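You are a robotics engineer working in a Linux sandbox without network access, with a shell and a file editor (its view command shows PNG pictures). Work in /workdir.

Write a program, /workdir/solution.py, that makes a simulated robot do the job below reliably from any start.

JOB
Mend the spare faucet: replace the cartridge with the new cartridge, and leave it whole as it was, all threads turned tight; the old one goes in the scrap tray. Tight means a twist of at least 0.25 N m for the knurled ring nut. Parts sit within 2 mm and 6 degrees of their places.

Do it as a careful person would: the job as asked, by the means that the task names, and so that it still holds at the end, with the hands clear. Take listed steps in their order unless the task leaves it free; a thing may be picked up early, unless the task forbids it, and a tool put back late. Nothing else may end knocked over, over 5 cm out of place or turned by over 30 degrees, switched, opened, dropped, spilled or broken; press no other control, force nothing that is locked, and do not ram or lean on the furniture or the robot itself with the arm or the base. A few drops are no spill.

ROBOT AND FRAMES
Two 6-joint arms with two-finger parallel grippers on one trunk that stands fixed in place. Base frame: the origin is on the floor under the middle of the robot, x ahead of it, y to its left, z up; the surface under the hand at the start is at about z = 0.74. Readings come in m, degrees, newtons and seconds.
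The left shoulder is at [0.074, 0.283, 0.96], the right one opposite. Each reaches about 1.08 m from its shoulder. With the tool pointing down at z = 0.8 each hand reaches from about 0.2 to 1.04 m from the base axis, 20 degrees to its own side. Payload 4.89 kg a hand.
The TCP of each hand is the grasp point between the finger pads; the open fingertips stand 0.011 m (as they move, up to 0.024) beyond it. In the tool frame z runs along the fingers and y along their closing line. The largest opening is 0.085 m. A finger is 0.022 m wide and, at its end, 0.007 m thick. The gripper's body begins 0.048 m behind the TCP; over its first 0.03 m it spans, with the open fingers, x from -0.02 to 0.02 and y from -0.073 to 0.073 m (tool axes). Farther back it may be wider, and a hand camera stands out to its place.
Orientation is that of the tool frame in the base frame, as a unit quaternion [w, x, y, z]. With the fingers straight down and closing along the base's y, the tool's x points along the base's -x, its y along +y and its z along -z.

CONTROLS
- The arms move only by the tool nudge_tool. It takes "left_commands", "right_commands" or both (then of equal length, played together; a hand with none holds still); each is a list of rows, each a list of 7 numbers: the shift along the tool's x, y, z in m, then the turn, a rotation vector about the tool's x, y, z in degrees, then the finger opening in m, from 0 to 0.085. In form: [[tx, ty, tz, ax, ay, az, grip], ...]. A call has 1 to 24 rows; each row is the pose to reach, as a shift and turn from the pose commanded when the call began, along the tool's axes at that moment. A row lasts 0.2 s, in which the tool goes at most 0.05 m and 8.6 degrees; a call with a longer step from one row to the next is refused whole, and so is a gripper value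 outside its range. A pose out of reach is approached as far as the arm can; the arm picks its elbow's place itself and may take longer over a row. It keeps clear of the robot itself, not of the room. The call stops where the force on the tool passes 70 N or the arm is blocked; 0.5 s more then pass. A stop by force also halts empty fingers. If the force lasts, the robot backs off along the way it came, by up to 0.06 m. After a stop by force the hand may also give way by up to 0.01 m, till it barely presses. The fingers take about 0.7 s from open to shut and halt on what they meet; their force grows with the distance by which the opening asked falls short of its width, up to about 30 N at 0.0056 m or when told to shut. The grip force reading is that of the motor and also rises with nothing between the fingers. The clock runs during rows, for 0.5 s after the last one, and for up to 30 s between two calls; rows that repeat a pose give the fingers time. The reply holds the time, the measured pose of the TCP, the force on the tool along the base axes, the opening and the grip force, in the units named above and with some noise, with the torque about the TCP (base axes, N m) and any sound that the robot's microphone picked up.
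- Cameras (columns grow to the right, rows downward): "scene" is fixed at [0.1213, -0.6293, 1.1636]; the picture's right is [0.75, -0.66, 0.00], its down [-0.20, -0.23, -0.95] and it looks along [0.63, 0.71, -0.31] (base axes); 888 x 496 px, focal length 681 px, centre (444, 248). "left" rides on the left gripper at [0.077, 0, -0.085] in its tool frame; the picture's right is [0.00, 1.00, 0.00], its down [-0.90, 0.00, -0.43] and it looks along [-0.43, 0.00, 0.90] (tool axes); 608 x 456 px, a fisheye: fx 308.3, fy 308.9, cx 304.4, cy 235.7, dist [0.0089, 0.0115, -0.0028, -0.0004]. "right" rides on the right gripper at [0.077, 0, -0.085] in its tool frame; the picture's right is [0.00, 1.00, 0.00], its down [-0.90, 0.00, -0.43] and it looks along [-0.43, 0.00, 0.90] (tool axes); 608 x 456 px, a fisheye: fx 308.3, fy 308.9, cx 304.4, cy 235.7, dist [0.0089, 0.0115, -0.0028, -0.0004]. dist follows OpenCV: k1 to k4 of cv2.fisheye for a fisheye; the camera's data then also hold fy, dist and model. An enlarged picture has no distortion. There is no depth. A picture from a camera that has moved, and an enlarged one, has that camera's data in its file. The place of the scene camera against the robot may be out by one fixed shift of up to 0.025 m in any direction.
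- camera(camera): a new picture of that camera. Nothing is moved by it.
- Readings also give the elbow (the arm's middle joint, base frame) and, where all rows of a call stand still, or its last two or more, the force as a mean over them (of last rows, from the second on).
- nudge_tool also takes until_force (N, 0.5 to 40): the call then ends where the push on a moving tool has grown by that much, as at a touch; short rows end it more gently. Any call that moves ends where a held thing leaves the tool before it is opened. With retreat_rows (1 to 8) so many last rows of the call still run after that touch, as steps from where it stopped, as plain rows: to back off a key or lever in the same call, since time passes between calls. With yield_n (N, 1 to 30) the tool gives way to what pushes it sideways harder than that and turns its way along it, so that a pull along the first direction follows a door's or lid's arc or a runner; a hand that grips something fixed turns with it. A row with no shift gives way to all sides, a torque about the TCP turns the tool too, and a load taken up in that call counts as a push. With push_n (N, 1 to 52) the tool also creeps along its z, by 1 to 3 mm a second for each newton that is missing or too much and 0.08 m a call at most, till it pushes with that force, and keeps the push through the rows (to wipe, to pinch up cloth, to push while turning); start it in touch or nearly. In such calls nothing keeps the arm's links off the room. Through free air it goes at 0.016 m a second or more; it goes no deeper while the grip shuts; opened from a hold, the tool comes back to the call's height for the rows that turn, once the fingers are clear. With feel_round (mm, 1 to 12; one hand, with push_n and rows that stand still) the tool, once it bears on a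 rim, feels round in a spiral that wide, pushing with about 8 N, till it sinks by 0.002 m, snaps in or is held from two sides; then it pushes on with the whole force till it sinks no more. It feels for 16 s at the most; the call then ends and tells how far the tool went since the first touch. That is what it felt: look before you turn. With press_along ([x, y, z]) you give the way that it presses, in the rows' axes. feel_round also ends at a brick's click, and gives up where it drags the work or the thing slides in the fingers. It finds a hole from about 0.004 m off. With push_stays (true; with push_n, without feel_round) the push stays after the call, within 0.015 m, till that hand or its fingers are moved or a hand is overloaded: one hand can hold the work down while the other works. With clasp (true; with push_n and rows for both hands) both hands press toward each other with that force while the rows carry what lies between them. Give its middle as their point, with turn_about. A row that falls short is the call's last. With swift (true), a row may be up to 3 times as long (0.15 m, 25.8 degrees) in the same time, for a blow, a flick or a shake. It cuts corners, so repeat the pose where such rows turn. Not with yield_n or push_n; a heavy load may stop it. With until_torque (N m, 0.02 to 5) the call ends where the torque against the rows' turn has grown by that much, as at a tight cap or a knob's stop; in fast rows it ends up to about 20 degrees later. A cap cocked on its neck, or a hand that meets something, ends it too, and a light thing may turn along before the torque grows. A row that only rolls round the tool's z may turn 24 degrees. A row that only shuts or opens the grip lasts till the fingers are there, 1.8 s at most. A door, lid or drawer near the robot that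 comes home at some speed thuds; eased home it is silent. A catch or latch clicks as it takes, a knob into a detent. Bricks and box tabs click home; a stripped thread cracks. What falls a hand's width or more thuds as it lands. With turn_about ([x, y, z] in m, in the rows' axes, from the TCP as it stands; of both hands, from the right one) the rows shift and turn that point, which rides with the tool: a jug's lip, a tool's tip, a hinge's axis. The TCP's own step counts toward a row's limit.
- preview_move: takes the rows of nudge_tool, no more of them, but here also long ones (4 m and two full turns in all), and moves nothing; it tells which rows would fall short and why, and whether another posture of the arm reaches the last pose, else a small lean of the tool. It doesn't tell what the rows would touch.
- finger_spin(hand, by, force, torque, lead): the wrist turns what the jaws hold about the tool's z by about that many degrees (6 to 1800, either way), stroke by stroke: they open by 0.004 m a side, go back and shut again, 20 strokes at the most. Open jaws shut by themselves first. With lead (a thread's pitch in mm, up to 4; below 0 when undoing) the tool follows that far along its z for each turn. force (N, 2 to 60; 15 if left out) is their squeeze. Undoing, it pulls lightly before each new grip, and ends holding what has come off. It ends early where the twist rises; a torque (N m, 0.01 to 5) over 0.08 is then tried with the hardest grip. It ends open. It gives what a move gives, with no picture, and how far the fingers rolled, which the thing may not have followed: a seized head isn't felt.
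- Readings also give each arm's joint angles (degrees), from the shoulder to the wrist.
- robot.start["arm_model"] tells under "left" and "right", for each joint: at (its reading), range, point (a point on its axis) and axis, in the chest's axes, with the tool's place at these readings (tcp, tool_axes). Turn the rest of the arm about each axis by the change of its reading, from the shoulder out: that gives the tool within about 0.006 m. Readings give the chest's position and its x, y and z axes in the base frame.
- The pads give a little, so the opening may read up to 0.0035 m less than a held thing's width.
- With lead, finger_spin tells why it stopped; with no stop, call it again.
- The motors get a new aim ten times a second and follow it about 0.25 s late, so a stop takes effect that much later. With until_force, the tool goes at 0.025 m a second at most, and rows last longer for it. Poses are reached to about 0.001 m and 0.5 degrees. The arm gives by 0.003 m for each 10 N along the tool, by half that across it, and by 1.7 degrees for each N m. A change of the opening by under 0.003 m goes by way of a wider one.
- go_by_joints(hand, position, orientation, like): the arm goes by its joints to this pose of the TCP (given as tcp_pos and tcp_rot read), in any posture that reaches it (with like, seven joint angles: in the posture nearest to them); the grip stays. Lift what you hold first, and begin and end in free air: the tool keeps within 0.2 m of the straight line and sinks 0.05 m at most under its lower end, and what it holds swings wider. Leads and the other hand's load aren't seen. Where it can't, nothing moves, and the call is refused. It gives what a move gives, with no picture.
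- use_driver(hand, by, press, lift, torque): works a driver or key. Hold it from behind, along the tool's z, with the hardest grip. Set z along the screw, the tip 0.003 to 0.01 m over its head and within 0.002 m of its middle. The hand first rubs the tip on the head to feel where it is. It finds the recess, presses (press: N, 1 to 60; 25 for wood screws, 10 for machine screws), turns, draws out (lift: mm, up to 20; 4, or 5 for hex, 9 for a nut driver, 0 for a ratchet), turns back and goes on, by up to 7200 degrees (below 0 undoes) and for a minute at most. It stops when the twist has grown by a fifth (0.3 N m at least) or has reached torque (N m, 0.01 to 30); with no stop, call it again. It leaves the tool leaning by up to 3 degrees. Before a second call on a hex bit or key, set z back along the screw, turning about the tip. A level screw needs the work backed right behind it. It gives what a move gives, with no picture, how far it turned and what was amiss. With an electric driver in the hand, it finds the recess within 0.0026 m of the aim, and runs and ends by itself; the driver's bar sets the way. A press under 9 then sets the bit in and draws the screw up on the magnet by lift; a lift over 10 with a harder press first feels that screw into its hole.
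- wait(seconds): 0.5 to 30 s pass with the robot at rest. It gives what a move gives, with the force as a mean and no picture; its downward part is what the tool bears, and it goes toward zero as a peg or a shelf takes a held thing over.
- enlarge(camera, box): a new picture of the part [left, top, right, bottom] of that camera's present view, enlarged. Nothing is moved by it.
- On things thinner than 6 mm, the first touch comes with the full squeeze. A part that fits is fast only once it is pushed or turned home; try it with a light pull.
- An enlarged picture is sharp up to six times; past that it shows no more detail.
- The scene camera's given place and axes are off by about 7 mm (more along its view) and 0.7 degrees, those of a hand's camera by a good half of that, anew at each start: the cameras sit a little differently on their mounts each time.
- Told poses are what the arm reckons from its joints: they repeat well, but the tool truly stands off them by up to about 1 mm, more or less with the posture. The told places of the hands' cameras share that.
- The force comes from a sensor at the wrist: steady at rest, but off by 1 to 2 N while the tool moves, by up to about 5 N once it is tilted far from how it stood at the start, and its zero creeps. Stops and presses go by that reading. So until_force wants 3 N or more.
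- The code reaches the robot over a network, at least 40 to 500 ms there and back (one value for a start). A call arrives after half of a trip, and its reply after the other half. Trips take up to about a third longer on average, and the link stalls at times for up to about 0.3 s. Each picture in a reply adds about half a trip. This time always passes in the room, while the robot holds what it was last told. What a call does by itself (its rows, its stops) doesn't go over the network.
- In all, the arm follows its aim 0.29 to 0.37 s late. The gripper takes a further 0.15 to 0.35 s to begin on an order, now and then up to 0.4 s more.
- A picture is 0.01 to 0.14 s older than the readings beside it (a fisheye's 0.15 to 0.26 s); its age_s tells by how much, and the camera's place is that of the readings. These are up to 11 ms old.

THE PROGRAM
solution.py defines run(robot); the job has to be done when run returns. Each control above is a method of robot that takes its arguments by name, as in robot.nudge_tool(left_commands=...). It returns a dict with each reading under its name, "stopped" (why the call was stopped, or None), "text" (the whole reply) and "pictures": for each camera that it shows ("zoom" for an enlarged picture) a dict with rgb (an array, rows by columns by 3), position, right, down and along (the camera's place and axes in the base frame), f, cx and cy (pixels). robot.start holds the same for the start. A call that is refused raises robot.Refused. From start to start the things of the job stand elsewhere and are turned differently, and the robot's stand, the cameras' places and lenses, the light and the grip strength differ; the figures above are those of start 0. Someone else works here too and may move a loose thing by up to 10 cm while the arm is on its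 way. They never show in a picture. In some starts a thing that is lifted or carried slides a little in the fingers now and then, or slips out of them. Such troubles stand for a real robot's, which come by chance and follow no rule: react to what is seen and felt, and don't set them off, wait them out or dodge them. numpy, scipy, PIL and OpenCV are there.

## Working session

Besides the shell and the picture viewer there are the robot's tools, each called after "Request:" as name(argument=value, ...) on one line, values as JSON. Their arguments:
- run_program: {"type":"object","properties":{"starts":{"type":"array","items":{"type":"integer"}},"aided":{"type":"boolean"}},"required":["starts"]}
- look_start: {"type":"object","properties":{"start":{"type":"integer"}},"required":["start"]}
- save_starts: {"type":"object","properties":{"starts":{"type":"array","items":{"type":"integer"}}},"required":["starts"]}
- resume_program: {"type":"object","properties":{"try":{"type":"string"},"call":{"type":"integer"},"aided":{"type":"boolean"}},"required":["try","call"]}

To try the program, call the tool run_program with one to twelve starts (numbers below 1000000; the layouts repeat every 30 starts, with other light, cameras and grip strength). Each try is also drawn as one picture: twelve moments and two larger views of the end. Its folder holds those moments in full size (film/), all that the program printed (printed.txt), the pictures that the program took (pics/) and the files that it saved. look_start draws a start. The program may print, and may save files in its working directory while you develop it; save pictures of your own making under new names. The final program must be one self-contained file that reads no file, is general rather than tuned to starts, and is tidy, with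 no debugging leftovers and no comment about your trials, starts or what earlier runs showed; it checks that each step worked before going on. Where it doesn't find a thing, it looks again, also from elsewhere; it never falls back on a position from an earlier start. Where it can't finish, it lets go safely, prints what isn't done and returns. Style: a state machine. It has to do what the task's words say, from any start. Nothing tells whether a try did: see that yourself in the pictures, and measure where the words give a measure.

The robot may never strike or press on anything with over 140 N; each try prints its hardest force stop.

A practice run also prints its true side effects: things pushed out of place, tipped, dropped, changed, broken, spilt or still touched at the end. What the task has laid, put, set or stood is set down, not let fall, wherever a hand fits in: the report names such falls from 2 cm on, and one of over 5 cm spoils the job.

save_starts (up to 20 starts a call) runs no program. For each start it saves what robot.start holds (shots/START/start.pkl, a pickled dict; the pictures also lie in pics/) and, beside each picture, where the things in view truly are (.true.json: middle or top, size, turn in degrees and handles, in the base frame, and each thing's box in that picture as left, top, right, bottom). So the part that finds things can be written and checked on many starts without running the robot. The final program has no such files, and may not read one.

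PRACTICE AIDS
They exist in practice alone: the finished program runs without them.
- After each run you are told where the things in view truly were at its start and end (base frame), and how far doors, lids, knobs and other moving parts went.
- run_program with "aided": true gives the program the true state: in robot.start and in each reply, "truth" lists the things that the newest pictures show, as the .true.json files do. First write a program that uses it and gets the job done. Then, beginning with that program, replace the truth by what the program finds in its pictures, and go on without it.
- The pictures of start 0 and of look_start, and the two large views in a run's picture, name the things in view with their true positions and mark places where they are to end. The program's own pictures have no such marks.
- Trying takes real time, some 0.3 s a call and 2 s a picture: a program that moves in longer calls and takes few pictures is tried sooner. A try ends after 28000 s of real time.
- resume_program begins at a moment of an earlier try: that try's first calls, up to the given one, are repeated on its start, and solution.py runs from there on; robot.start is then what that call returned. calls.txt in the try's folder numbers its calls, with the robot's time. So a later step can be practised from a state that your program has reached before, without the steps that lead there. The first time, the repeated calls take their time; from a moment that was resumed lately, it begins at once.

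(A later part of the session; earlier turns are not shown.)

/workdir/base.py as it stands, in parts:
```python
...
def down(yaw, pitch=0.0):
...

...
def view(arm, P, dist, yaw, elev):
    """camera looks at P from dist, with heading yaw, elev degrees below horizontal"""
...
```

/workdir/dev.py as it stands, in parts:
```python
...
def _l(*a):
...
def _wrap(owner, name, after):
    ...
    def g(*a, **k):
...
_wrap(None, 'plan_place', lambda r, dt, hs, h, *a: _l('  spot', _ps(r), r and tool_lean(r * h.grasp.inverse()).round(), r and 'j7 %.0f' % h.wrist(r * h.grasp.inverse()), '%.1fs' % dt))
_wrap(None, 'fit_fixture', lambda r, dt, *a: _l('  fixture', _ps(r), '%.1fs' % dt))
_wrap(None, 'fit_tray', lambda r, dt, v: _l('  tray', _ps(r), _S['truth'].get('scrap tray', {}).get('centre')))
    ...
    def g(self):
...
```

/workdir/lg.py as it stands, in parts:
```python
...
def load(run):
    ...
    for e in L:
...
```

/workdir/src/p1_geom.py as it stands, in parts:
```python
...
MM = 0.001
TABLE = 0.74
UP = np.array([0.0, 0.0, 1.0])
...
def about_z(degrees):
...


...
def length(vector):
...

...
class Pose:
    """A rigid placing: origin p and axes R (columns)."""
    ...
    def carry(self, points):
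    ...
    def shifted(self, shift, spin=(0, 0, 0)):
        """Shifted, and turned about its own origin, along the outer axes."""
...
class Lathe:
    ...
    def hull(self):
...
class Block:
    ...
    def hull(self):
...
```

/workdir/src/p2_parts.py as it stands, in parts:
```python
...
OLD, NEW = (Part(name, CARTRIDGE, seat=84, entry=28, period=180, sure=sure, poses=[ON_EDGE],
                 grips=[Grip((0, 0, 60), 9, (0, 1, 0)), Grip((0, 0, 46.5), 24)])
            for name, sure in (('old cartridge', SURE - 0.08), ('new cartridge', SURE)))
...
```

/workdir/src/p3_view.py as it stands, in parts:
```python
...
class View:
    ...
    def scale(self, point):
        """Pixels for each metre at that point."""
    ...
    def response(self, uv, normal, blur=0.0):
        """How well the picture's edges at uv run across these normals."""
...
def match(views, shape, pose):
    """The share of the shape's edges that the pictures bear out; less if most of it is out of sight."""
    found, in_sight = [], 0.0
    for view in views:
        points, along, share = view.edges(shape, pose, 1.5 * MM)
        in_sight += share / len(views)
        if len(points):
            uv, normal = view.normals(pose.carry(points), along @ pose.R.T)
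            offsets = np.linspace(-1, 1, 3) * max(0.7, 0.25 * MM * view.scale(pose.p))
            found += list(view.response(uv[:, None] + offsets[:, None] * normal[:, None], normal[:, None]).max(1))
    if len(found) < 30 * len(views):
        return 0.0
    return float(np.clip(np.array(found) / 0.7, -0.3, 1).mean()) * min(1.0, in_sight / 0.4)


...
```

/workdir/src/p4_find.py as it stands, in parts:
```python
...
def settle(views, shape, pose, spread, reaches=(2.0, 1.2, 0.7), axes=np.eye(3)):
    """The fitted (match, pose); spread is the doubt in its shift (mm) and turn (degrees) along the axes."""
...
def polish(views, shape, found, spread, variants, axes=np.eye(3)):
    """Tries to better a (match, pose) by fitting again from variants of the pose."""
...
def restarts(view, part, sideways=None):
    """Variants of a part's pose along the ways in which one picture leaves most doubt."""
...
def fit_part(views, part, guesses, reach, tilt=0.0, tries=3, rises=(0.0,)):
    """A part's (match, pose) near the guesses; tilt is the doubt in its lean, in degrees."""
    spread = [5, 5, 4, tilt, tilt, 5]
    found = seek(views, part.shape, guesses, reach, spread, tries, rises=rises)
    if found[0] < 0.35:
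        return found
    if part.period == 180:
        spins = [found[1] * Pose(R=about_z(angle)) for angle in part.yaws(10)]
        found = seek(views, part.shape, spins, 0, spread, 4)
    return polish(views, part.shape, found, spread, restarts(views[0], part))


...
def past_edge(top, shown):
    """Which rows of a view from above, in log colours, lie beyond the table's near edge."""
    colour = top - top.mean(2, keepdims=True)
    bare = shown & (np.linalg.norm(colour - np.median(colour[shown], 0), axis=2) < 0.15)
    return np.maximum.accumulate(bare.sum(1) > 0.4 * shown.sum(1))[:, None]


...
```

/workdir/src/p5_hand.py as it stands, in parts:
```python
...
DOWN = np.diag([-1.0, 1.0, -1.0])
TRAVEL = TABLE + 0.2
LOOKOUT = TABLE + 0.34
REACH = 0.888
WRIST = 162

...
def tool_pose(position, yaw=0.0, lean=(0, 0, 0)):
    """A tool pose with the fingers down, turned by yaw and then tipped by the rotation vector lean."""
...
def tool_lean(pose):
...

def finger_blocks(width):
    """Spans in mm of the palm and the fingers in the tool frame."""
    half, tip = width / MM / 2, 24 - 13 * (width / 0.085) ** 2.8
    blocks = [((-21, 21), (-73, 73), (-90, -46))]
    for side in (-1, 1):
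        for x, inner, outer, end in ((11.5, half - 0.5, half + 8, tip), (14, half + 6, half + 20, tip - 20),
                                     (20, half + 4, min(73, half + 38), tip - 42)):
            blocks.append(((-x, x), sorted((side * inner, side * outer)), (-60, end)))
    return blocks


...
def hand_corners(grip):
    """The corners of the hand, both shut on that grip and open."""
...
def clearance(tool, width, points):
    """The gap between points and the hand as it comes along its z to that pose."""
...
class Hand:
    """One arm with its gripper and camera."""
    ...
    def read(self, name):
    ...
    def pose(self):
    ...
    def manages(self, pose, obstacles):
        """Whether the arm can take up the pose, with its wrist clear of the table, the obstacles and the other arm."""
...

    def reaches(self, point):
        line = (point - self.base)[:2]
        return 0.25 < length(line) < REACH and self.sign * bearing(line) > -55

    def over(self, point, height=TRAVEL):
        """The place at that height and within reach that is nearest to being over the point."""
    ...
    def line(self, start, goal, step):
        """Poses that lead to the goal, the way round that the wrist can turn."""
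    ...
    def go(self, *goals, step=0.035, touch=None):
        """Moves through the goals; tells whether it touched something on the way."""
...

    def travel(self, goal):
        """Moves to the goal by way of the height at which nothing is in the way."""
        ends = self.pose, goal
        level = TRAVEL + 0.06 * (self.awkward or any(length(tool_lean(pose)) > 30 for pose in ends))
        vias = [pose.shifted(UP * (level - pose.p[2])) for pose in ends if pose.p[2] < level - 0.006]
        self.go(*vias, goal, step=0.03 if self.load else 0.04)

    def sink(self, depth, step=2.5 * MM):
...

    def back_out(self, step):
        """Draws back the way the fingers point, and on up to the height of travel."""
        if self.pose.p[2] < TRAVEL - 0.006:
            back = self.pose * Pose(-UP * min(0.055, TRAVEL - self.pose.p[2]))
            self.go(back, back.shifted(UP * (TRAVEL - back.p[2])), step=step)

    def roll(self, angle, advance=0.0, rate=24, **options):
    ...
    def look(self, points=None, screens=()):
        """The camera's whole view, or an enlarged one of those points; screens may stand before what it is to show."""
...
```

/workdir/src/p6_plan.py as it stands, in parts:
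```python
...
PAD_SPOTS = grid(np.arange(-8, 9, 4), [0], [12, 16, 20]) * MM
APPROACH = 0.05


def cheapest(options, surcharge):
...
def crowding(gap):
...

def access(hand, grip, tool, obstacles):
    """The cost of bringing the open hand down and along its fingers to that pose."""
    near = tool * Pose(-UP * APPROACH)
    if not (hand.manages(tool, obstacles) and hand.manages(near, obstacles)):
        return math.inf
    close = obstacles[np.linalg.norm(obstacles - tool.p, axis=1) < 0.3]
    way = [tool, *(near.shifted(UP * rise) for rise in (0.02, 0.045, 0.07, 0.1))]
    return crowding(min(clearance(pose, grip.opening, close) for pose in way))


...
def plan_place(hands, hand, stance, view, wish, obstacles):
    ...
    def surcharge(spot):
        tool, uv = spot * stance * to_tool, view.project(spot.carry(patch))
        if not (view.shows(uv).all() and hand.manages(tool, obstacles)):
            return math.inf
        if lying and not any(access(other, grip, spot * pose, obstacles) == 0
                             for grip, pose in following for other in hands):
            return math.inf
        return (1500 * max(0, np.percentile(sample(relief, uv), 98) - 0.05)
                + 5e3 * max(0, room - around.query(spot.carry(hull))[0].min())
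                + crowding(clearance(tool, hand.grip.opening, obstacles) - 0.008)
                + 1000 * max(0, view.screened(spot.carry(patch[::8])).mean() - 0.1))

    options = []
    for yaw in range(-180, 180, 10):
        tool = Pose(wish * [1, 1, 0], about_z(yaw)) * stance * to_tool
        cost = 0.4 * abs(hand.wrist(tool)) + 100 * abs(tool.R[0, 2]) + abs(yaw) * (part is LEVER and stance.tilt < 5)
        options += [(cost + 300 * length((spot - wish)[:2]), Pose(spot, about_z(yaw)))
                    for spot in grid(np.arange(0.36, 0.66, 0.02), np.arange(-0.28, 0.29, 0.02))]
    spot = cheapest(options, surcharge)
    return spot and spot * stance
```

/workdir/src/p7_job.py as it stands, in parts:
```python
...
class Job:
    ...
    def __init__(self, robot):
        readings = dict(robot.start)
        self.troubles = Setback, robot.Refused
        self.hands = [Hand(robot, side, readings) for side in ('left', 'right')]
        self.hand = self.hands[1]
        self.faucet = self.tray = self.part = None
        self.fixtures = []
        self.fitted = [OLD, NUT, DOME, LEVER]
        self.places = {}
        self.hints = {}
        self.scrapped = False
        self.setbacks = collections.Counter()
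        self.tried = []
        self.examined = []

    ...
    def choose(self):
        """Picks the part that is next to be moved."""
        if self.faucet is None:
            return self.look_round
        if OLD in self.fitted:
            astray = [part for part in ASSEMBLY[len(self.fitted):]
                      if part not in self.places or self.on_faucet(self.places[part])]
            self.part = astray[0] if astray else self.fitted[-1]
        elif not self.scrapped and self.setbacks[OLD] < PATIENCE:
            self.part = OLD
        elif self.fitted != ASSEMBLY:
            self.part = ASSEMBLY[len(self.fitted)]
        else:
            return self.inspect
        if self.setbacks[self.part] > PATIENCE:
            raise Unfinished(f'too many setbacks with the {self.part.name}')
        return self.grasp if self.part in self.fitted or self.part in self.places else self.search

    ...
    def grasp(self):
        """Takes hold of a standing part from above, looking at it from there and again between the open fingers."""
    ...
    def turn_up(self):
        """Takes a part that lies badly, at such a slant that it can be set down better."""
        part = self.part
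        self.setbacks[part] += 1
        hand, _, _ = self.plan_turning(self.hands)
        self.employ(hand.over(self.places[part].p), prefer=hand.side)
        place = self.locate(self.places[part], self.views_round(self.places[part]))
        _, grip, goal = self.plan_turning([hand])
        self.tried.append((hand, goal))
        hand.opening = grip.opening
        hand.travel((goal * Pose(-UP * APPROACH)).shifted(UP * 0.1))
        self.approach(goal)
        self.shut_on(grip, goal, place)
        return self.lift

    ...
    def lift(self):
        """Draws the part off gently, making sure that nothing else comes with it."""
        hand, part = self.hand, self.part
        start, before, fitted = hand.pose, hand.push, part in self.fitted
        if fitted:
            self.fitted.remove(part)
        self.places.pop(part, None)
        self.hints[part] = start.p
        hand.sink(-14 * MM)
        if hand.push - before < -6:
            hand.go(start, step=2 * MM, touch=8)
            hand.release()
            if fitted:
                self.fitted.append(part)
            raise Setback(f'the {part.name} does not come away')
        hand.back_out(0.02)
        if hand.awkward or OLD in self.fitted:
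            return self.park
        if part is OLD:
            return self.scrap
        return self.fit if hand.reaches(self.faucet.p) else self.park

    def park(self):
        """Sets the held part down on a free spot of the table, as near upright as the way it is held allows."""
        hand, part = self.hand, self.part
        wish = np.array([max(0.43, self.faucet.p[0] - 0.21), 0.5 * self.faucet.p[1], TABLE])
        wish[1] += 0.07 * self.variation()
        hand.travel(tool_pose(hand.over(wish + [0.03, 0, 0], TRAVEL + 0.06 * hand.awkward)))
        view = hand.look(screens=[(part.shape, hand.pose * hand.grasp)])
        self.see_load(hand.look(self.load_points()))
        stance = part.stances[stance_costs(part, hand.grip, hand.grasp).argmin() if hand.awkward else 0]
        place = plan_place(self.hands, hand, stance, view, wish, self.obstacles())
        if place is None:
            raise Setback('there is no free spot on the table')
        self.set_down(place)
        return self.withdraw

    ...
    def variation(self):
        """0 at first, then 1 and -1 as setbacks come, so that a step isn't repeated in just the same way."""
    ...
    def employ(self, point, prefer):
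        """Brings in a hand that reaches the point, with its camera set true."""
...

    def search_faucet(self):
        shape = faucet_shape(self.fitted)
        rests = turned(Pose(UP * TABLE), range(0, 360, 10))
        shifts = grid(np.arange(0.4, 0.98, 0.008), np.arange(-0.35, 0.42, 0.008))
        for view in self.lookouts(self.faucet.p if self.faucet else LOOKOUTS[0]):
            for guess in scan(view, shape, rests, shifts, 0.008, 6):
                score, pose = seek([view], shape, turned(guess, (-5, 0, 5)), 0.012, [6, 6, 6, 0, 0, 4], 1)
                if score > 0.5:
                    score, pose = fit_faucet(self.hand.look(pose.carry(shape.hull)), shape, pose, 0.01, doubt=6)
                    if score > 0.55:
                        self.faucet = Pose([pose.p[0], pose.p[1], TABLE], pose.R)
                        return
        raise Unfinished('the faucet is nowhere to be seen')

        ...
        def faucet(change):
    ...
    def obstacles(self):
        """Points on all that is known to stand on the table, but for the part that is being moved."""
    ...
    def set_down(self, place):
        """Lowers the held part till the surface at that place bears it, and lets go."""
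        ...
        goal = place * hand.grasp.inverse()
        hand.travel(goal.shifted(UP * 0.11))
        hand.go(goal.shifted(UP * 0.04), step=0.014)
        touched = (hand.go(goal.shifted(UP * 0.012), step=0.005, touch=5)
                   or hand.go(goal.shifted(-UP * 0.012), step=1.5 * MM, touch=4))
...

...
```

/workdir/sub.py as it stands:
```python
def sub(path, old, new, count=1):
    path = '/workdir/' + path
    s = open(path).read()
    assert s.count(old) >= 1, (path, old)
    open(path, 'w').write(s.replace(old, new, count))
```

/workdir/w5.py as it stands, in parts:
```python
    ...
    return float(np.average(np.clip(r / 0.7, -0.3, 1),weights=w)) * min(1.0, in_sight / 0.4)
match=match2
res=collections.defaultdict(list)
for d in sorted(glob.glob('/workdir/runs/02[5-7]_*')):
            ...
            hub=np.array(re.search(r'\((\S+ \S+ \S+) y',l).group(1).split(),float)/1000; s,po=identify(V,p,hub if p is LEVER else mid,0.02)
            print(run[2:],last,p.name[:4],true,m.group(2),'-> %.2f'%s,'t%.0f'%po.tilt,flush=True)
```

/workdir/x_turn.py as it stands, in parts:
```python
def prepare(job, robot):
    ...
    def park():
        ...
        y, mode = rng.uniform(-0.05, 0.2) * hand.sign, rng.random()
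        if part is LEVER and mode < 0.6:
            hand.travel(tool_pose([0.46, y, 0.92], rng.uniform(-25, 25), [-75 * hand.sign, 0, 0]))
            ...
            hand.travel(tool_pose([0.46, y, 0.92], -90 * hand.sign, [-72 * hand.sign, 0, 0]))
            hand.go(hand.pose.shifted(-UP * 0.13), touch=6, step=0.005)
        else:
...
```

View /workdir/pics/m.png

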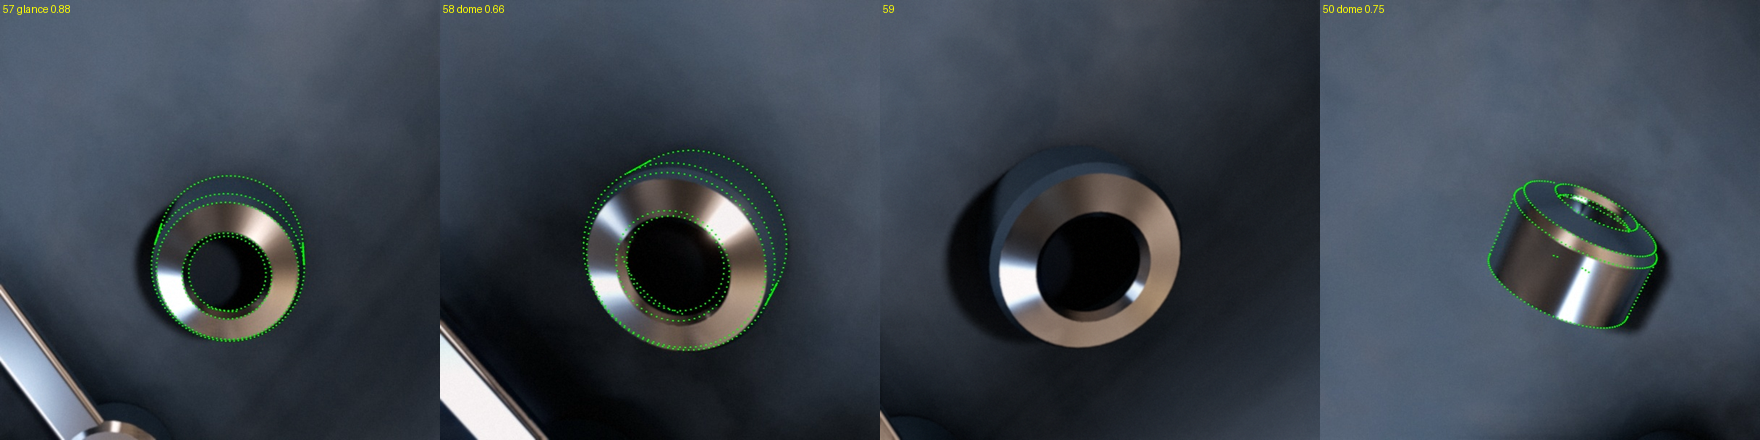

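```bash
cd /workdir && python3 - <<'EOF'
from sub import sub
sub('src/p3_view.py', '''    """The share of the shape's edges that the pictures bear out; less if most of it is out of sight."""
    found, in_sight = [], 0.0
''', '''    """The share of the shape's outline that the pictures bear out; less if most of it is out of sight."""
    found, crowds, in_sight = [], [], 0.0
''')
sub('src/p3_view.py', '''            found += list(view.response(uv[:, None] + offsets[:, None] * normal[:, None], normal[:, None]).max(1))
''', '''            found += list(view.response(uv[:, None] + offsets[:, None] * normal[:, None], normal[:, None]).max(1))
            crowds += list(cKDTree(uv).query_ball_point(uv, 0.8 * MM * view.scale(pose.p), return_length=True))
''')
sub('src/p3_view.py', '''    return float(np.clip(np.array(found) / 0.7, -0.3, 1).mean()) * min(1.0, in_sight / 0.4)
''', '''    return np.average(np.clip(np.array(found) / 0.7, -0.3, 1), weights=1 / np.array(crowds)) * min(1, in_sight / 0.4)
''')
sub('src/p4_find.py', '''    return np.maximum.accumulate(bare.sum(1) > 0.4 * shown.sum(1))[:, None]
''', '''    return np.cumsum(bare.sum(1) > 0.4 * shown.sum(1))[:, None] > 8
''')
s=open('w5.py').read()
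s=s.replace("match=match2\n","_r=rested; rested=lambda p,po: po\n")
s=s.replace("'-> %.2f'%s","'-> %.2f %.2f'%(s,np.mean([settle([v],p.shape,po,[1.5,1.5,0,0,0,0],(1.6,1.0,0.7))[0] for v in V]))")
open('w5.py','w').write(s)
EOF
timeout 570 python3 w5.py | sed 's/old /old/;s/new /new/' | sort -k4,4 -s | awk '{printf "%s%s", $0, (NR%3?"  ||  ":"\n")}'
```

```text
5_start44 88 ring False 0.11 -> 0.10 0.09 t70  ||  6_start73 91 leve False 0.54 -> 0.50 0.49 t88  ||  6_start73 93 leve False 0.46 -> 0.48 0.49 t89
6_start73 99 leve False 0.56 -> 0.51 0.52 t82  ||  6_start73 101 leve False 0.53 -> 0.52 0.54 t78  ||  6_start73 108 leve False 0.45 -> 0.42 0.43 t101
6_start73 110 leve False 0.45 -> 0.42 0.43 t87  ||  6_start73 115 leve False 0.91 -> 0.39 0.40 t11  ||  7_start77 30 dome False 0.58 -> 0.42 0.43 t118
7_start78 31 dome False 0.31 -> 0.42 0.43 t48  ||  7_start78 33 dome False 0.48 -> 0.42 0.42 t96  ||  7_start78 46 dome False 0.64 -> 0.49 0.48 t69
7_start78 56 dome False 0.44 -> 0.36 0.37 t112  ||  7_start78 58 dome False 0.41 -> 0.35 0.35 t90  ||  7_start78 68 dome False 0.47 -> 0.39 0.40 t88
7_start78 70 dome False 0.42 -> 0.39 0.39 t94  ||  7_start78 78 dome False 0.50 -> 0.55 0.54 t134  ||  5_start34 43 old True 0.82 -> 0.86 0.86 t0
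5_start34 63 old True 0.73 -> 0.74 0.76 t90  ||  5_start34 103 new True 0.78 -> 0.82 0.82 t90  ||  5_start34 117 new True 0.78 -> 0.83 0.83 t85
5_start34 181 leve True 0.81 -> 0.83 0.82 t4  ||  5_start39 44 new True 0.80 -> 0.83 0.84 t91  ||  5_start39 56 new True 0.79 -> 0.81 0.81 t0
5_start44 23 ring True 0.74 -> 0.73 0.79 t179  ||  5_start44 36 new True 0.80 -> 0.81 0.85 t0  ||  5_start44 46 new True 0.81 -> 0.85 0.83 t91
6_start46 81 leve True 0.78 -> 0.79 0.78 t173  ||  6_start46 90 leve True 0.82 -> 0.80 0.79 t7  ||  6_start47 30 new True 0.80 -> 0.71 0.87 t0
6_start48 31 new True 0.74 -> 0.73 0.86 t1  ||  6_start49 16 leve True 0.77 -> 0.79 0.80 t4  ||  6_start49 43 new True 0.73 -> 0.69 0.81 t1
6_start72 32 new True 0.72 -> 0.69 0.87 t0  ||  6_start73 13 leve True 0.82 -> 0.83 0.83 t88  ||  6_start73 26 ring True 0.79 -> 0.80 0.80 t178
6_start73 59 ring True 0.78 -> 0.77 0.84 t1  ||  6_start73 79 leve True 0.73 -> 0.77 0.77 t90  ||  7_start75 13 leve True 0.82 -> 0.87 0.87 t3
7_start76 11 leve True 0.77 -> 0.78 0.80 t3  ||  7_start76 17 dome True 0.78 -> 0.78 0.90 t179  ||  7_start76 51 dome True 0.75 -> 0.75 0.72 t90
7_start76 59 dome True 0.66 -> 0.66 0.81 t2  ||  7_start77 57 dome True 0.79 -> 0.80 0.81 t89  ||  7_start79 38 dome True 0.80 -> 0.81 0.85 t89
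7_start79 46 dome True 0.81 -> 0.82 0.82 t89  ||  
```

```bash
cd /workdir && python3 - <<'EOF'
from sub import sub
sub('src/p4_find.py', '''    return polish(views, part.shape, found, spread, restarts(views[0], part))
''', '''    score, pose = polish(views, part.shape, found, spread, restarts(views[0], part))
    if len(views) > 1:
        score = np.mean([settle([view], part.shape, pose, [1.5, 1.5, 0, 0, 0, 0])[0] for view in views])
    return score, pose
''')
sub('src/p5_hand.py', '''TRAVEL = TABLE + 0.2
LOOKOUT = TABLE + 0.34
''', '''LOW, TRAVEL, HIGH, LOOKOUT = (TABLE + height for height in (0.08, 0.2, 0.26, 0.34))
''')
sub('src/p5_hand.py', '''def finger_blocks(width):''', '''def raised(pose, level):
    return pose.shifted(UP * max(0, level - pose.p[2]))


def finger_blocks(width):''')
sub('src/p5_hand.py', '''    def reaches(self, point):''', '''    def passes(self, start, goal, obstacles):
        """Whether the hand and its load get from one pose to the other well clear of the table and the obstacles."""
        outline = np.vstack([hand_corners(self.grip), self.grasp.carry(self.load.shape.hull[::3])])
        around = cKDTree(obstacles)
        return all(pose.carry(outline)[:, 2].min() > TABLE + 0.025 and self.manages(pose, obstacles)
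                   and min(around.query(pose.carry(outline))[0].min(), clearance(pose, self.grip.width, obstacles)) > 0.025
                   for pose in [start, *self.line(start, goal, 0.015)])

    def reaches(self, point):''')
sub('src/p5_hand.py', '''    def travel(self, goal):
        """Moves to the goal by way of the height at which nothing is in the way."""
        ends = self.pose, goal
        level = TRAVEL + 0.06 * (self.awkward or any(length(tool_lean(pose)) > 30 for pose in ends))
        vias = [pose.shifted(UP * (level - pose.p[2])) for pose in ends if pose.p[2] < level - 0.006]
        self.go(*vias, goal, step=0.03 if self.load else 0.04)
''', '''    def travel(self, goal, obstacles=None):
        """Moves to the goal at a height at which nothing is in the way; if the obstacles are given, as low as may be."""
        ends = self.pose, goal
        level = HIGH if self.awkward or any(length(tool_lean(pose)) > 30 for pose in ends) else TRAVEL
        if obstacles is not None:
            level = next((low for low in np.arange(LOW, level, 0.02)
                          if self.passes(*(raised(pose, low) for pose in ends), obstacles)), level)
        vias = [raised(pose, level) for pose in ends if pose.p[2] < level - 0.006]
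        self.go(*vias, goal, step=0.025 if self.load else 0.04)
''')
sub('src/p5_hand.py', '''    def back_out(self, step):
        """Draws back the way the fingers point, and on up to the height of travel."""
        if self.pose.p[2] < TRAVEL - 0.006:
            back = self.pose * Pose(-UP * min(0.055, TRAVEL - self.pose.p[2]))
            self.go(back, back.shifted(UP * (TRAVEL - back.p[2])), step=step)
''', '''    def back_out(self, step, level=TRAVEL):
        """Draws back the way the fingers point, and on up to that level."""
        if self.pose.p[2] < level - 0.006:
            back = self.pose * Pose(-UP * min(APPROACH, level - self.pose.p[2]))
            self.go(back, raised(back, level), step=step)
''')
sub('src/p6_plan.py', 'APPROACH = 0.05\n', '')
sub('src/p5_hand.py', 'REACH = 0.888\n', 'APPROACH = 0.05\nREACH = 0.888\n')
sub('src/p6_plan.py', '''def access(hand, grip, tool, obstacles):
    """The cost of bringing the open hand down and along its fingers to that pose."""
    near = tool * Pose(-UP * APPROACH)
    if not (hand.manages(tool, obstacles) and hand.manages(near, obstacles)):
        return math.inf
''', '''def access(hand, grip, tool, obstacles, margin=0.0):
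    """The cost of bringing the open hand down and along its fingers to that pose, or back from it."""
    near = tool * Pose(-UP * APPROACH)
    if not all(hand.manages(pose, obstacles) for pose in (tool, near, raised(near, HIGH))):
        return math.inf
''')
sub('src/p6_plan.py', '''for pose in way))
''', '''for pose in way) - margin)
''')
sub('src/p6_plan.py', '''                + crowding(clearance(tool, hand.grip.opening, obstacles) - 0.008)
''', '''                + access(hand, hand.grip, tool, obstacles, margin=0.008)
''')
sub('src/p6_plan.py', '''        options += [(cost + 300 * length((spot - wish)[:2]), Pose(spot, about_z(yaw)))
''', '''        options += [(cost + 300 * length((spot - wish)[:2]) + 600 * max(0, 0.44 - spot[0]), Pose(spot, about_z(yaw)))
''')
sub('src/p7_job.py', '''        self.faucet = self.tray = self.part = None
''', '''        self.faucet = self.tray = self.part = self.room = None
''')
sub('src/p7_job.py', '''        """Picks the part that is next to be moved."""
''', '''        """Picks the part that is next to be moved."""
        self.room = None
''')
sub('src/p7_job.py', '''        self.employ(hand.over(self.places[part].p), prefer=hand.side)
''', '''        self.employ(hand.over(self.places[part].p), prefer=hand.side)
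        self.room = self.look_for_room()
''')
sub('src/p7_job.py', '''        hand.back_out(0.02)
        if hand.awkward or OLD in self.fitted:
''', '''        hand.back_out(0.02, LOW if self.room else TRAVEL)
        if hand.awkward or OLD in self.fitted:
''')
sub('src/p7_job.py', '''        wish = np.array([max(0.43, self.faucet.p[0] - 0.21), 0.5 * self.faucet.p[1], TABLE])
        wish[1] += 0.07 * self.variation()
        hand.travel(tool_pose(hand.over(wish + [0.03, 0, 0], TRAVEL + 0.06 * hand.awkward)))
        view = hand.look(screens=[(part.shape, hand.pose * hand.grasp)])
''', '''        (view, wish), self.room = self.room or self.look_for_room(), None
''')
sub('src/p7_job.py', '''    def search_faucet(self):''', '''    def look_for_room(self):
        """A view of the table before the faucet, and the place there where a part is best set down."""
        hand = self.hand
        wish = np.array([max(0.44, self.faucet.p[0] - 0.21), 0.5 * self.faucet.p[1] + 0.07 * self.variation(), TABLE])
        hand.travel(tool_pose(hand.over(wish + [0.03, 0, 0], TRAVEL if hand.load and not hand.awkward else HIGH)))
        return hand.look(screens=[(hand.load.shape, hand.pose * hand.grasp)] if hand.load else []), wish

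    def search_faucet(self):''')
sub('src/p7_job.py', '''        hand.travel(goal.shifted(UP * 0.11))
        hand.go(goal.shifted(UP * 0.04), step=0.014)
''', '''        hand.travel(goal.shifted(UP * 0.04), self.obstacles())
''')
sub('dev.py', "_wrap(None, 'fit_fixture'", """_wrap(Hand, 'travel', lambda r, dt, h, g, o=None: o is not None and _l('  carry', _S.get('vias'), '%.1fs' % dt))
_go = Hand.go
def _g(self, *goals, **k):
    _S['vias'] = [self.pose.p.round(2)] + [g.p.round(2) for g in goals]; return _go(self, *goals, **k)
Hand.go = _g
_wrap(None, 'fit_fixture'""")
EOF
cat > cfg.py <<'EOF'
SALT = 3; FORCED = 0.6
CHANCE = {'lever': .7, 'dome': .6, 'ring nut': .6, 'old cartridge': .5, 'new cartridge': .5}
DROPS = {'lever': 2, 'dome': 1}
EOF
sed -i 's/hand.go(hand.pose.shifted(-UP \* 0.13), touch=6, step=0.005)/hand.go(hand.pose.shifted(-UP * 0.11), touch=6, step=0.003)/; s/part is LEVER and mode < 0.6/part is LEVER and mode < 0.5/' x_turn.py
./build.sh dev.py x_turn.py cfg.py
```

```text
1883 solution.py
```

Request:
run_program(starts=[90,91,92,93,94,95], aided=true)

```text
start 90: the program ran to its end; ended at 1644 s after 692 calls; force stops 0; side effects: none; picture: runs/028_start90/film.png
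truly, at the start (base frame, m): spare faucet middle [0.723, 0.088, 0.796], turned -62.0 degrees; new cartridge middle [0.67, 0.293, 0.779], turned -26.0 degrees; faucet dome middle [0.761, 0.108, 0.857], turned -62.0 degrees; faucet lever middle [0.731, 0.093, 0.889], turned -62.0 degrees; scrap tray top [0.728, -0.297, 0.744], turned -87.0 degrees; scrap tray middle [0.728, -0.297, 0.75], turned -87.0 degrees; parts tray middle [0.684, 0.366, 0.746], turned -95.0 degrees
truly, at the end (base frame, m): spare faucet middle [0.723, 0.088, 0.796], turned -62.0 degrees; new cartridge middle [0.67, 0.293, 0.779], turned -26.0 degrees; faucet dome middle [0.761, 0.108, 0.857], turned -62.0 degrees; faucet lever middle [0.512, 0.016, 0.751], turned 60.0 degrees; cartridge middle [0.761, 0.108, 0.859], turned -62.0 degrees; scrap tray top [0.728, -0.297, 0.744], turned -87.0 degrees; parts tray middle [0.684, 0.366, 0.746], turned -95.0 degrees; scrap tray middle [0.728, -0.297, 0.75], turned -87.0 degrees; dish soap bar middle [0.655, -0.7, 0.748], turned -87.0 degrees
truly, parts that move: door lever turns from 0 (shut) to 40 (open) degrees: -0 at the start, -0 to -0 on the way, -0 at the end
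park: injected drop of the lever
turn_up: the right arm fell short of its goal
turn_up: the right arm fell short of its goal
turn_up: the lever is not where it was
turn_up: the lever is not where it was
turn_up: the lever is not where it was
turn_up: the lever is not where it was
search: the lever is nowhere to be seen
Stopping: too many setbacks with the lever.
Not done: the new cartridge is not fitted anew; the ring nut is not fitted anew; the dome is not fitted anew; the lever is not fitted anew; the old cartridge is not in the scrap tray.
t 1644.2 cpu 751

start 91: the program ran to its end; ended at 359 s after 160 calls; force stops 0; side effects: none; picture: runs/028_start91/film.png
truly, at the start (base frame, m): spare faucet middle [0.712, 0.016, 0.796], turned -100.0 degrees; new cartridge middle [0.792, 0.4, 0.779], turned 143.0 degrees; faucet dome middle [0.754, 0.008, 0.857], turned -100.0 degrees; faucet lever middle [0.721, 0.014, 0.889], turned -100.0 degrees; scrap tray top [0.865, -0.271, 0.744], turned -68.0 degrees; parts tray middle [0.806, 0.459, 0.746], turned -103.0 degrees
truly, at the end (base frame, m): spare faucet middle [0.712, 0.016, 0.796], turned -100.0 degrees; new cartridge middle [0.792, 0.4, 0.779], turned 143.0 degrees; faucet dome middle [0.754, 0.008, 0.857], turned -100.0 degrees; faucet lever middle [0.511, -0.037, 0.751], turned 119.0 degrees; cartridge middle [0.754, 0.008, 0.859], turned -100.0 degrees; scrap tray top [0.865, -0.271, 0.744], turned -68.0 degrees; scrap tray middle [0.865, -0.271, 0.75], turned -68.0 degrees; dish soap bar middle [0.705, -0.65, 0.748], turned -87.0 degrees
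park: injected drop of the lever
park: injected drop of the lever
turn_up: the left arm fell short of its goal
withdraw: the left arm fell short of its goal
withdraw: the left arm fell short of its goal
withdraw: the left arm fell short of its goal
withdraw: the left arm fell short of its goal
withdraw: the left arm fell short of its goal
withdraw: the left arm fell short of its goal
withdraw: the left arm fell short of its goal
withdraw: the left arm fell short of its goal
withdraw: the left arm fell short of its goal
withdraw: the left arm fell short of its goal
withdraw: the left arm fell short of its goal
withdraw: the left arm fell short of its goal
withdraw: the left arm fell short of its goal
withdraw: the left arm fell short of its goal
withdraw: the left arm fell short of its goal
withdraw: the left arm fell short of its goal
withdraw: the left arm fell short of its goal
While leaving: the left arm fell short of its goal
While leaving: the left arm fell short of its goal
Not done: the new cartridge is not fitted anew; the ring nut is not fitted anew; the dome is not fitted anew; the lever is not fitted anew; the old cartridge is not in the scrap tray.
t 358.4 cpu 96

start 92: the program ran to its end; ended at 635 s after 254 calls; force stops 0; side effects: none; picture: runs/028_start92/film.png
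truly, at the start (base frame, m): spare faucet middle [0.555, 0.028, 0.796], turned -94.0 degrees; new cartridge middle [0.693, 0.107, 0.775], turned 102.0 degrees; faucet dome middle [0.598, 0.025, 0.857], turned -94.0 degrees; faucet lever middle [0.565, 0.027, 0.889], turned -94.0 degrees; scrap tray top [0.655, -0.282, 0.744], turned -83.0 degrees; scrap tray middle [0.655, -0.282, 0.75], turned -83.0 degrees; spare faucet leaflet middle [0.873, -0.079, 0.873], turned -94.0 degrees; parts tray middle [0.632, 0.349, 0.746], turned -82.0 degrees
truly, at the end (base frame, m): spare faucet middle [0.555, 0.029, 0.796], turned -94.0 degrees; new cartridge middle [0.693, 0.107, 0.775], turned 102.0 degrees; knurled ring nut middle [0.598, 0.025, 0.855], turned -94.0 degrees; faucet dome middle [0.441, -0.041, 0.757], turned -9.0 degrees; faucet lever middle [0.467, 0.104, 0.751], turned -139.0 degrees; cartridge middle [0.598, 0.025, 0.859], turned -94.0 degrees; scrap tray top [0.655, -0.282, 0.744], turned -83.0 degrees; parts tray middle [0.633, 0.349, 0.746], turned -82.0 degrees; scrap tray middle [0.655, -0.282, 0.75], turned -83.0 degrees
park: injected drop of the lever
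grasp: the lever is not where it was
park: injected drop of the lever
park: injected drop of the dome
{'lever': (0, 1), 'dome': (0, 3)}
Not done: the new cartridge is not fitted anew; the ring nut is not fitted anew; the dome is not fitted anew; the lever is not fitted anew; the old cartridge is not in the scrap tray.
t 634.9 cpu 139

start 93: the program ran to its end; ended at 382 s after 190 calls; force stops 0; side effects: none; picture: runs/028_start93/film.png
truly, at the start (base frame, m): spare faucet middle [0.645, 0.056, 0.796], turned -137.0 degrees; new cartridge middle [0.554, 0.304, 0.779], turned 70.0 degrees; faucet dome middle [0.674, 0.025, 0.857], turned -137.0 degrees; faucet lever middle [0.652, 0.049, 0.889], turned -137.0 degrees; cartridge middle [0.674, 0.025, 0.859], turned -137.0 degrees; scrap tray top [0.668, -0.225, 0.744], turned -121.0 degrees; scrap tray middle [0.668, -0.225, 0.75], turned -121.0 degrees; parts tray middle [0.634, 0.41, 0.746], turned -91.0 degrees
truly, at the end (base frame, m): spare faucet middle [0.645, 0.056, 0.796], turned -137.0 degrees; new cartridge middle [0.554, 0.304, 0.779], turned 70.0 degrees; knurled ring nut middle [0.674, 0.025, 0.855], turned -137.0 degrees; faucet dome middle [0.461, -0.08, 0.757], turned 104.0 degrees; faucet lever middle [0.603, -0.109, 0.751], turned 58.0 degrees; cartridge middle [0.674, 0.025, 0.859], turned -137.0 degrees; scrap tray top [0.668, -0.226, 0.744], turned -121.0 degrees; parts tray middle [0.634, 0.41, 0.746], turned -91.0 degrees; scrap tray middle [0.668, -0.226, 0.75], turned -121.0 degrees; dish soap bar middle [0.605, -0.7, 0.748], turned -87.0 degrees
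park: injected drop of the lever
park: injected drop of the lever
park: injected drop of the dome
{'lever': (0, 1), 'dome': (0, 3)}
Not done: the new cartridge is not fitted anew; the ring nut is not fitted anew; the dome is not fitted anew; the lever is not fitted anew; the old cartridge is not in the scrap tray.
t 382.4 cpu 101

start 94: the program ran to its end; ended at 768 s after 302 calls; force stops 0; side effects: none; picture: runs/028_start94/film.png
truly, at the start (base frame, m): spare faucet middle [0.65, -0.022, 0.796], turned -71.0 degrees; new cartridge middle [0.725, 0.145, 0.775], turned 158.0 degrees; faucet dome middle [0.69, -0.008, 0.857], turned -71.0 degrees; faucet lever middle [0.659, -0.019, 0.889], turned -71.0 degrees; cartridge middle [0.69, -0.008, 0.859], turned -71.0 degrees; scrap tray top [0.818, -0.328, 0.744], turned -106.0 degrees; scrap tray middle [0.818, -0.328, 0.75], turned -106.0 degrees
truly, at the end (base frame, m): spare faucet middle [0.65, -0.022, 0.796], turned -71.0 degrees; new cartridge middle [0.725, 0.145, 0.775], turned 158.0 degrees; knurled ring nut middle [0.69, -0.008, 0.855], turned -71.0 degrees; faucet dome middle [0.44, 0.121, 0.757], turned 66.0 degrees; faucet lever middle [0.465, 0.023, 0.751], turned -102.0 degrees; cartridge middle [0.69, -0.008, 0.859], turned -71.0 degrees; scrap tray top [0.818, -0.328, 0.744], turned -106.0 degrees; parts tray middle [0.737, 0.379, 0.746], turned -86.0 degrees
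park: injected drop of the lever
grasp: the fingers met something on the way to the lever
park: injected drop of the lever
park: injected drop of the dome
{'lever': (0, 1), 'dome': (0, 3)}
Not done: the new cartridge is not fitted anew; the ring nut is not fitted anew; the dome is not fitted anew; the lever is not fitted anew; the old cartridge is not in the scrap tray.
t 768.2 cpu 162

start 95: the program ran to its end; ended at 534 s after 260 calls; force stops 0; side effects: none; picture: runs/028_start95/film.png
truly, at the start (base frame, m): spare faucet middle [0.607, 0.097, 0.796], turned -83.0 degrees; new cartridge middle [0.774, 0.38, 0.779], turned 12.0 degrees; faucet dome middle [0.649, 0.102, 0.857], turned -83.0 degrees; faucet lever middle [0.616, 0.099, 0.889], turned -83.0 degrees; cartridge middle [0.649, 0.102, 0.859], turned -83.0 degrees; scrap tray top [0.84, -0.277, 0.744], turned -92.0 degrees; parts tray middle [0.704, 0.471, 0.746], turned -77.0 degrees
truly, at the end (base frame, m): spare faucet middle [0.589, 0.087, 0.796], turned -78.0 degrees; new cartridge middle [0.774, 0.38, 0.779], turned 12.0 degrees; knurled ring nut middle [0.63, 0.096, 0.855], turned -78.0 degrees; faucet dome middle [0.44, -0.141, 0.757], turned -117.0 degrees; faucet lever middle [0.457, 0.022, 0.751], turned -143.0 degrees; cartridge middle [0.63, 0.096, 0.859], turned -78.0 degrees; scrap tray top [0.84, -0.277, 0.744], turned -92.0 degrees; parts tray middle [0.704, 0.471, 0.746], turned -77.0 degrees; dish soap bar middle [0.655, -0.65, 0.748], turned -87.0 degrees
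park: injected drop of the lever
park: injected drop of the lever
park: injected drop of the dome
park: the dome slipped out of the fingers
{'lever': (11, 1), 'dome': (0, 5)}
Not done: the new cartridge is not fitted anew; the ring nut is not fitted anew; the dome is not fitted anew; the lever is not fitted anew; the old cartridge is not in the scrap tray.
t 534.3 cpu 157
```

```bash
cd /workdir && ls && wc -l src/*.py && cat sh.sh && cat cfg.py && ls -d runs/* 2>/dev/null | tail -20
```

```text
base.py
build.sh
cal.pkl
cfg.py
dev.py
dv.py
e.py
fallback_v1.py
lg.py
mont.py
o1.txt
o2.txt
ov.py
pics
runs
sh.sh
shots
solution.py
src
src_v1
start0
sub.py
t1.py
t2.py
t3.py
t4.py
t5.py
t6.py
t7.py
t8.py
t9.py
tl.py
u1.py
u2.py
u3.py
u4.py
u5.py
u6.py
u7.py
v1.py
v2.py
v3.py
w1.py
w2.py
w3.py
w4.py
w5.py
x_drop.py
x_slip.py
x_turn.py
  179 src/p1_geom.py
  110 src/p2_parts.py
  146 src/p3_view.py
  251 src/p4_find.py
  252 src/p5_hand.py
  137 src/p6_plan.py
  681 src/p7_job.py
 1756 total
#!/bin/sh
# sh.sh RUN [from] [to]  : compact log
awk -v a=${2:-0} -v b=${3:-1e9} '$1+0>=a && $1+0<=b' /workdir/runs/$1/dev.txt | grep -v "play\|look \|warmth\|STATE choose\|STATE withdraw" | cut -c1-${W:-190}
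SALT = 3; FORCED = 0.6
CHANCE = {'lever': .7, 'dome': .6, 'ring nut': .6, 'old cartridge': .5, 'new cartridge': .5}
DROPS = {'lever': 2, 'dome': 1}
runs/025_start44
runs/025_start45
runs/026_start46
runs/026_start47
runs/026_start48
runs/026_start49
runs/026_start72
runs/026_start73
runs/027_start74
runs/027_start75
runs/027_start76
runs/027_start77
runs/027_start78
runs/027_start79
runs/028_start90
runs/028_start91
runs/028_start92
runs/028_start93
runs/028_start94
runs/028_start95
```

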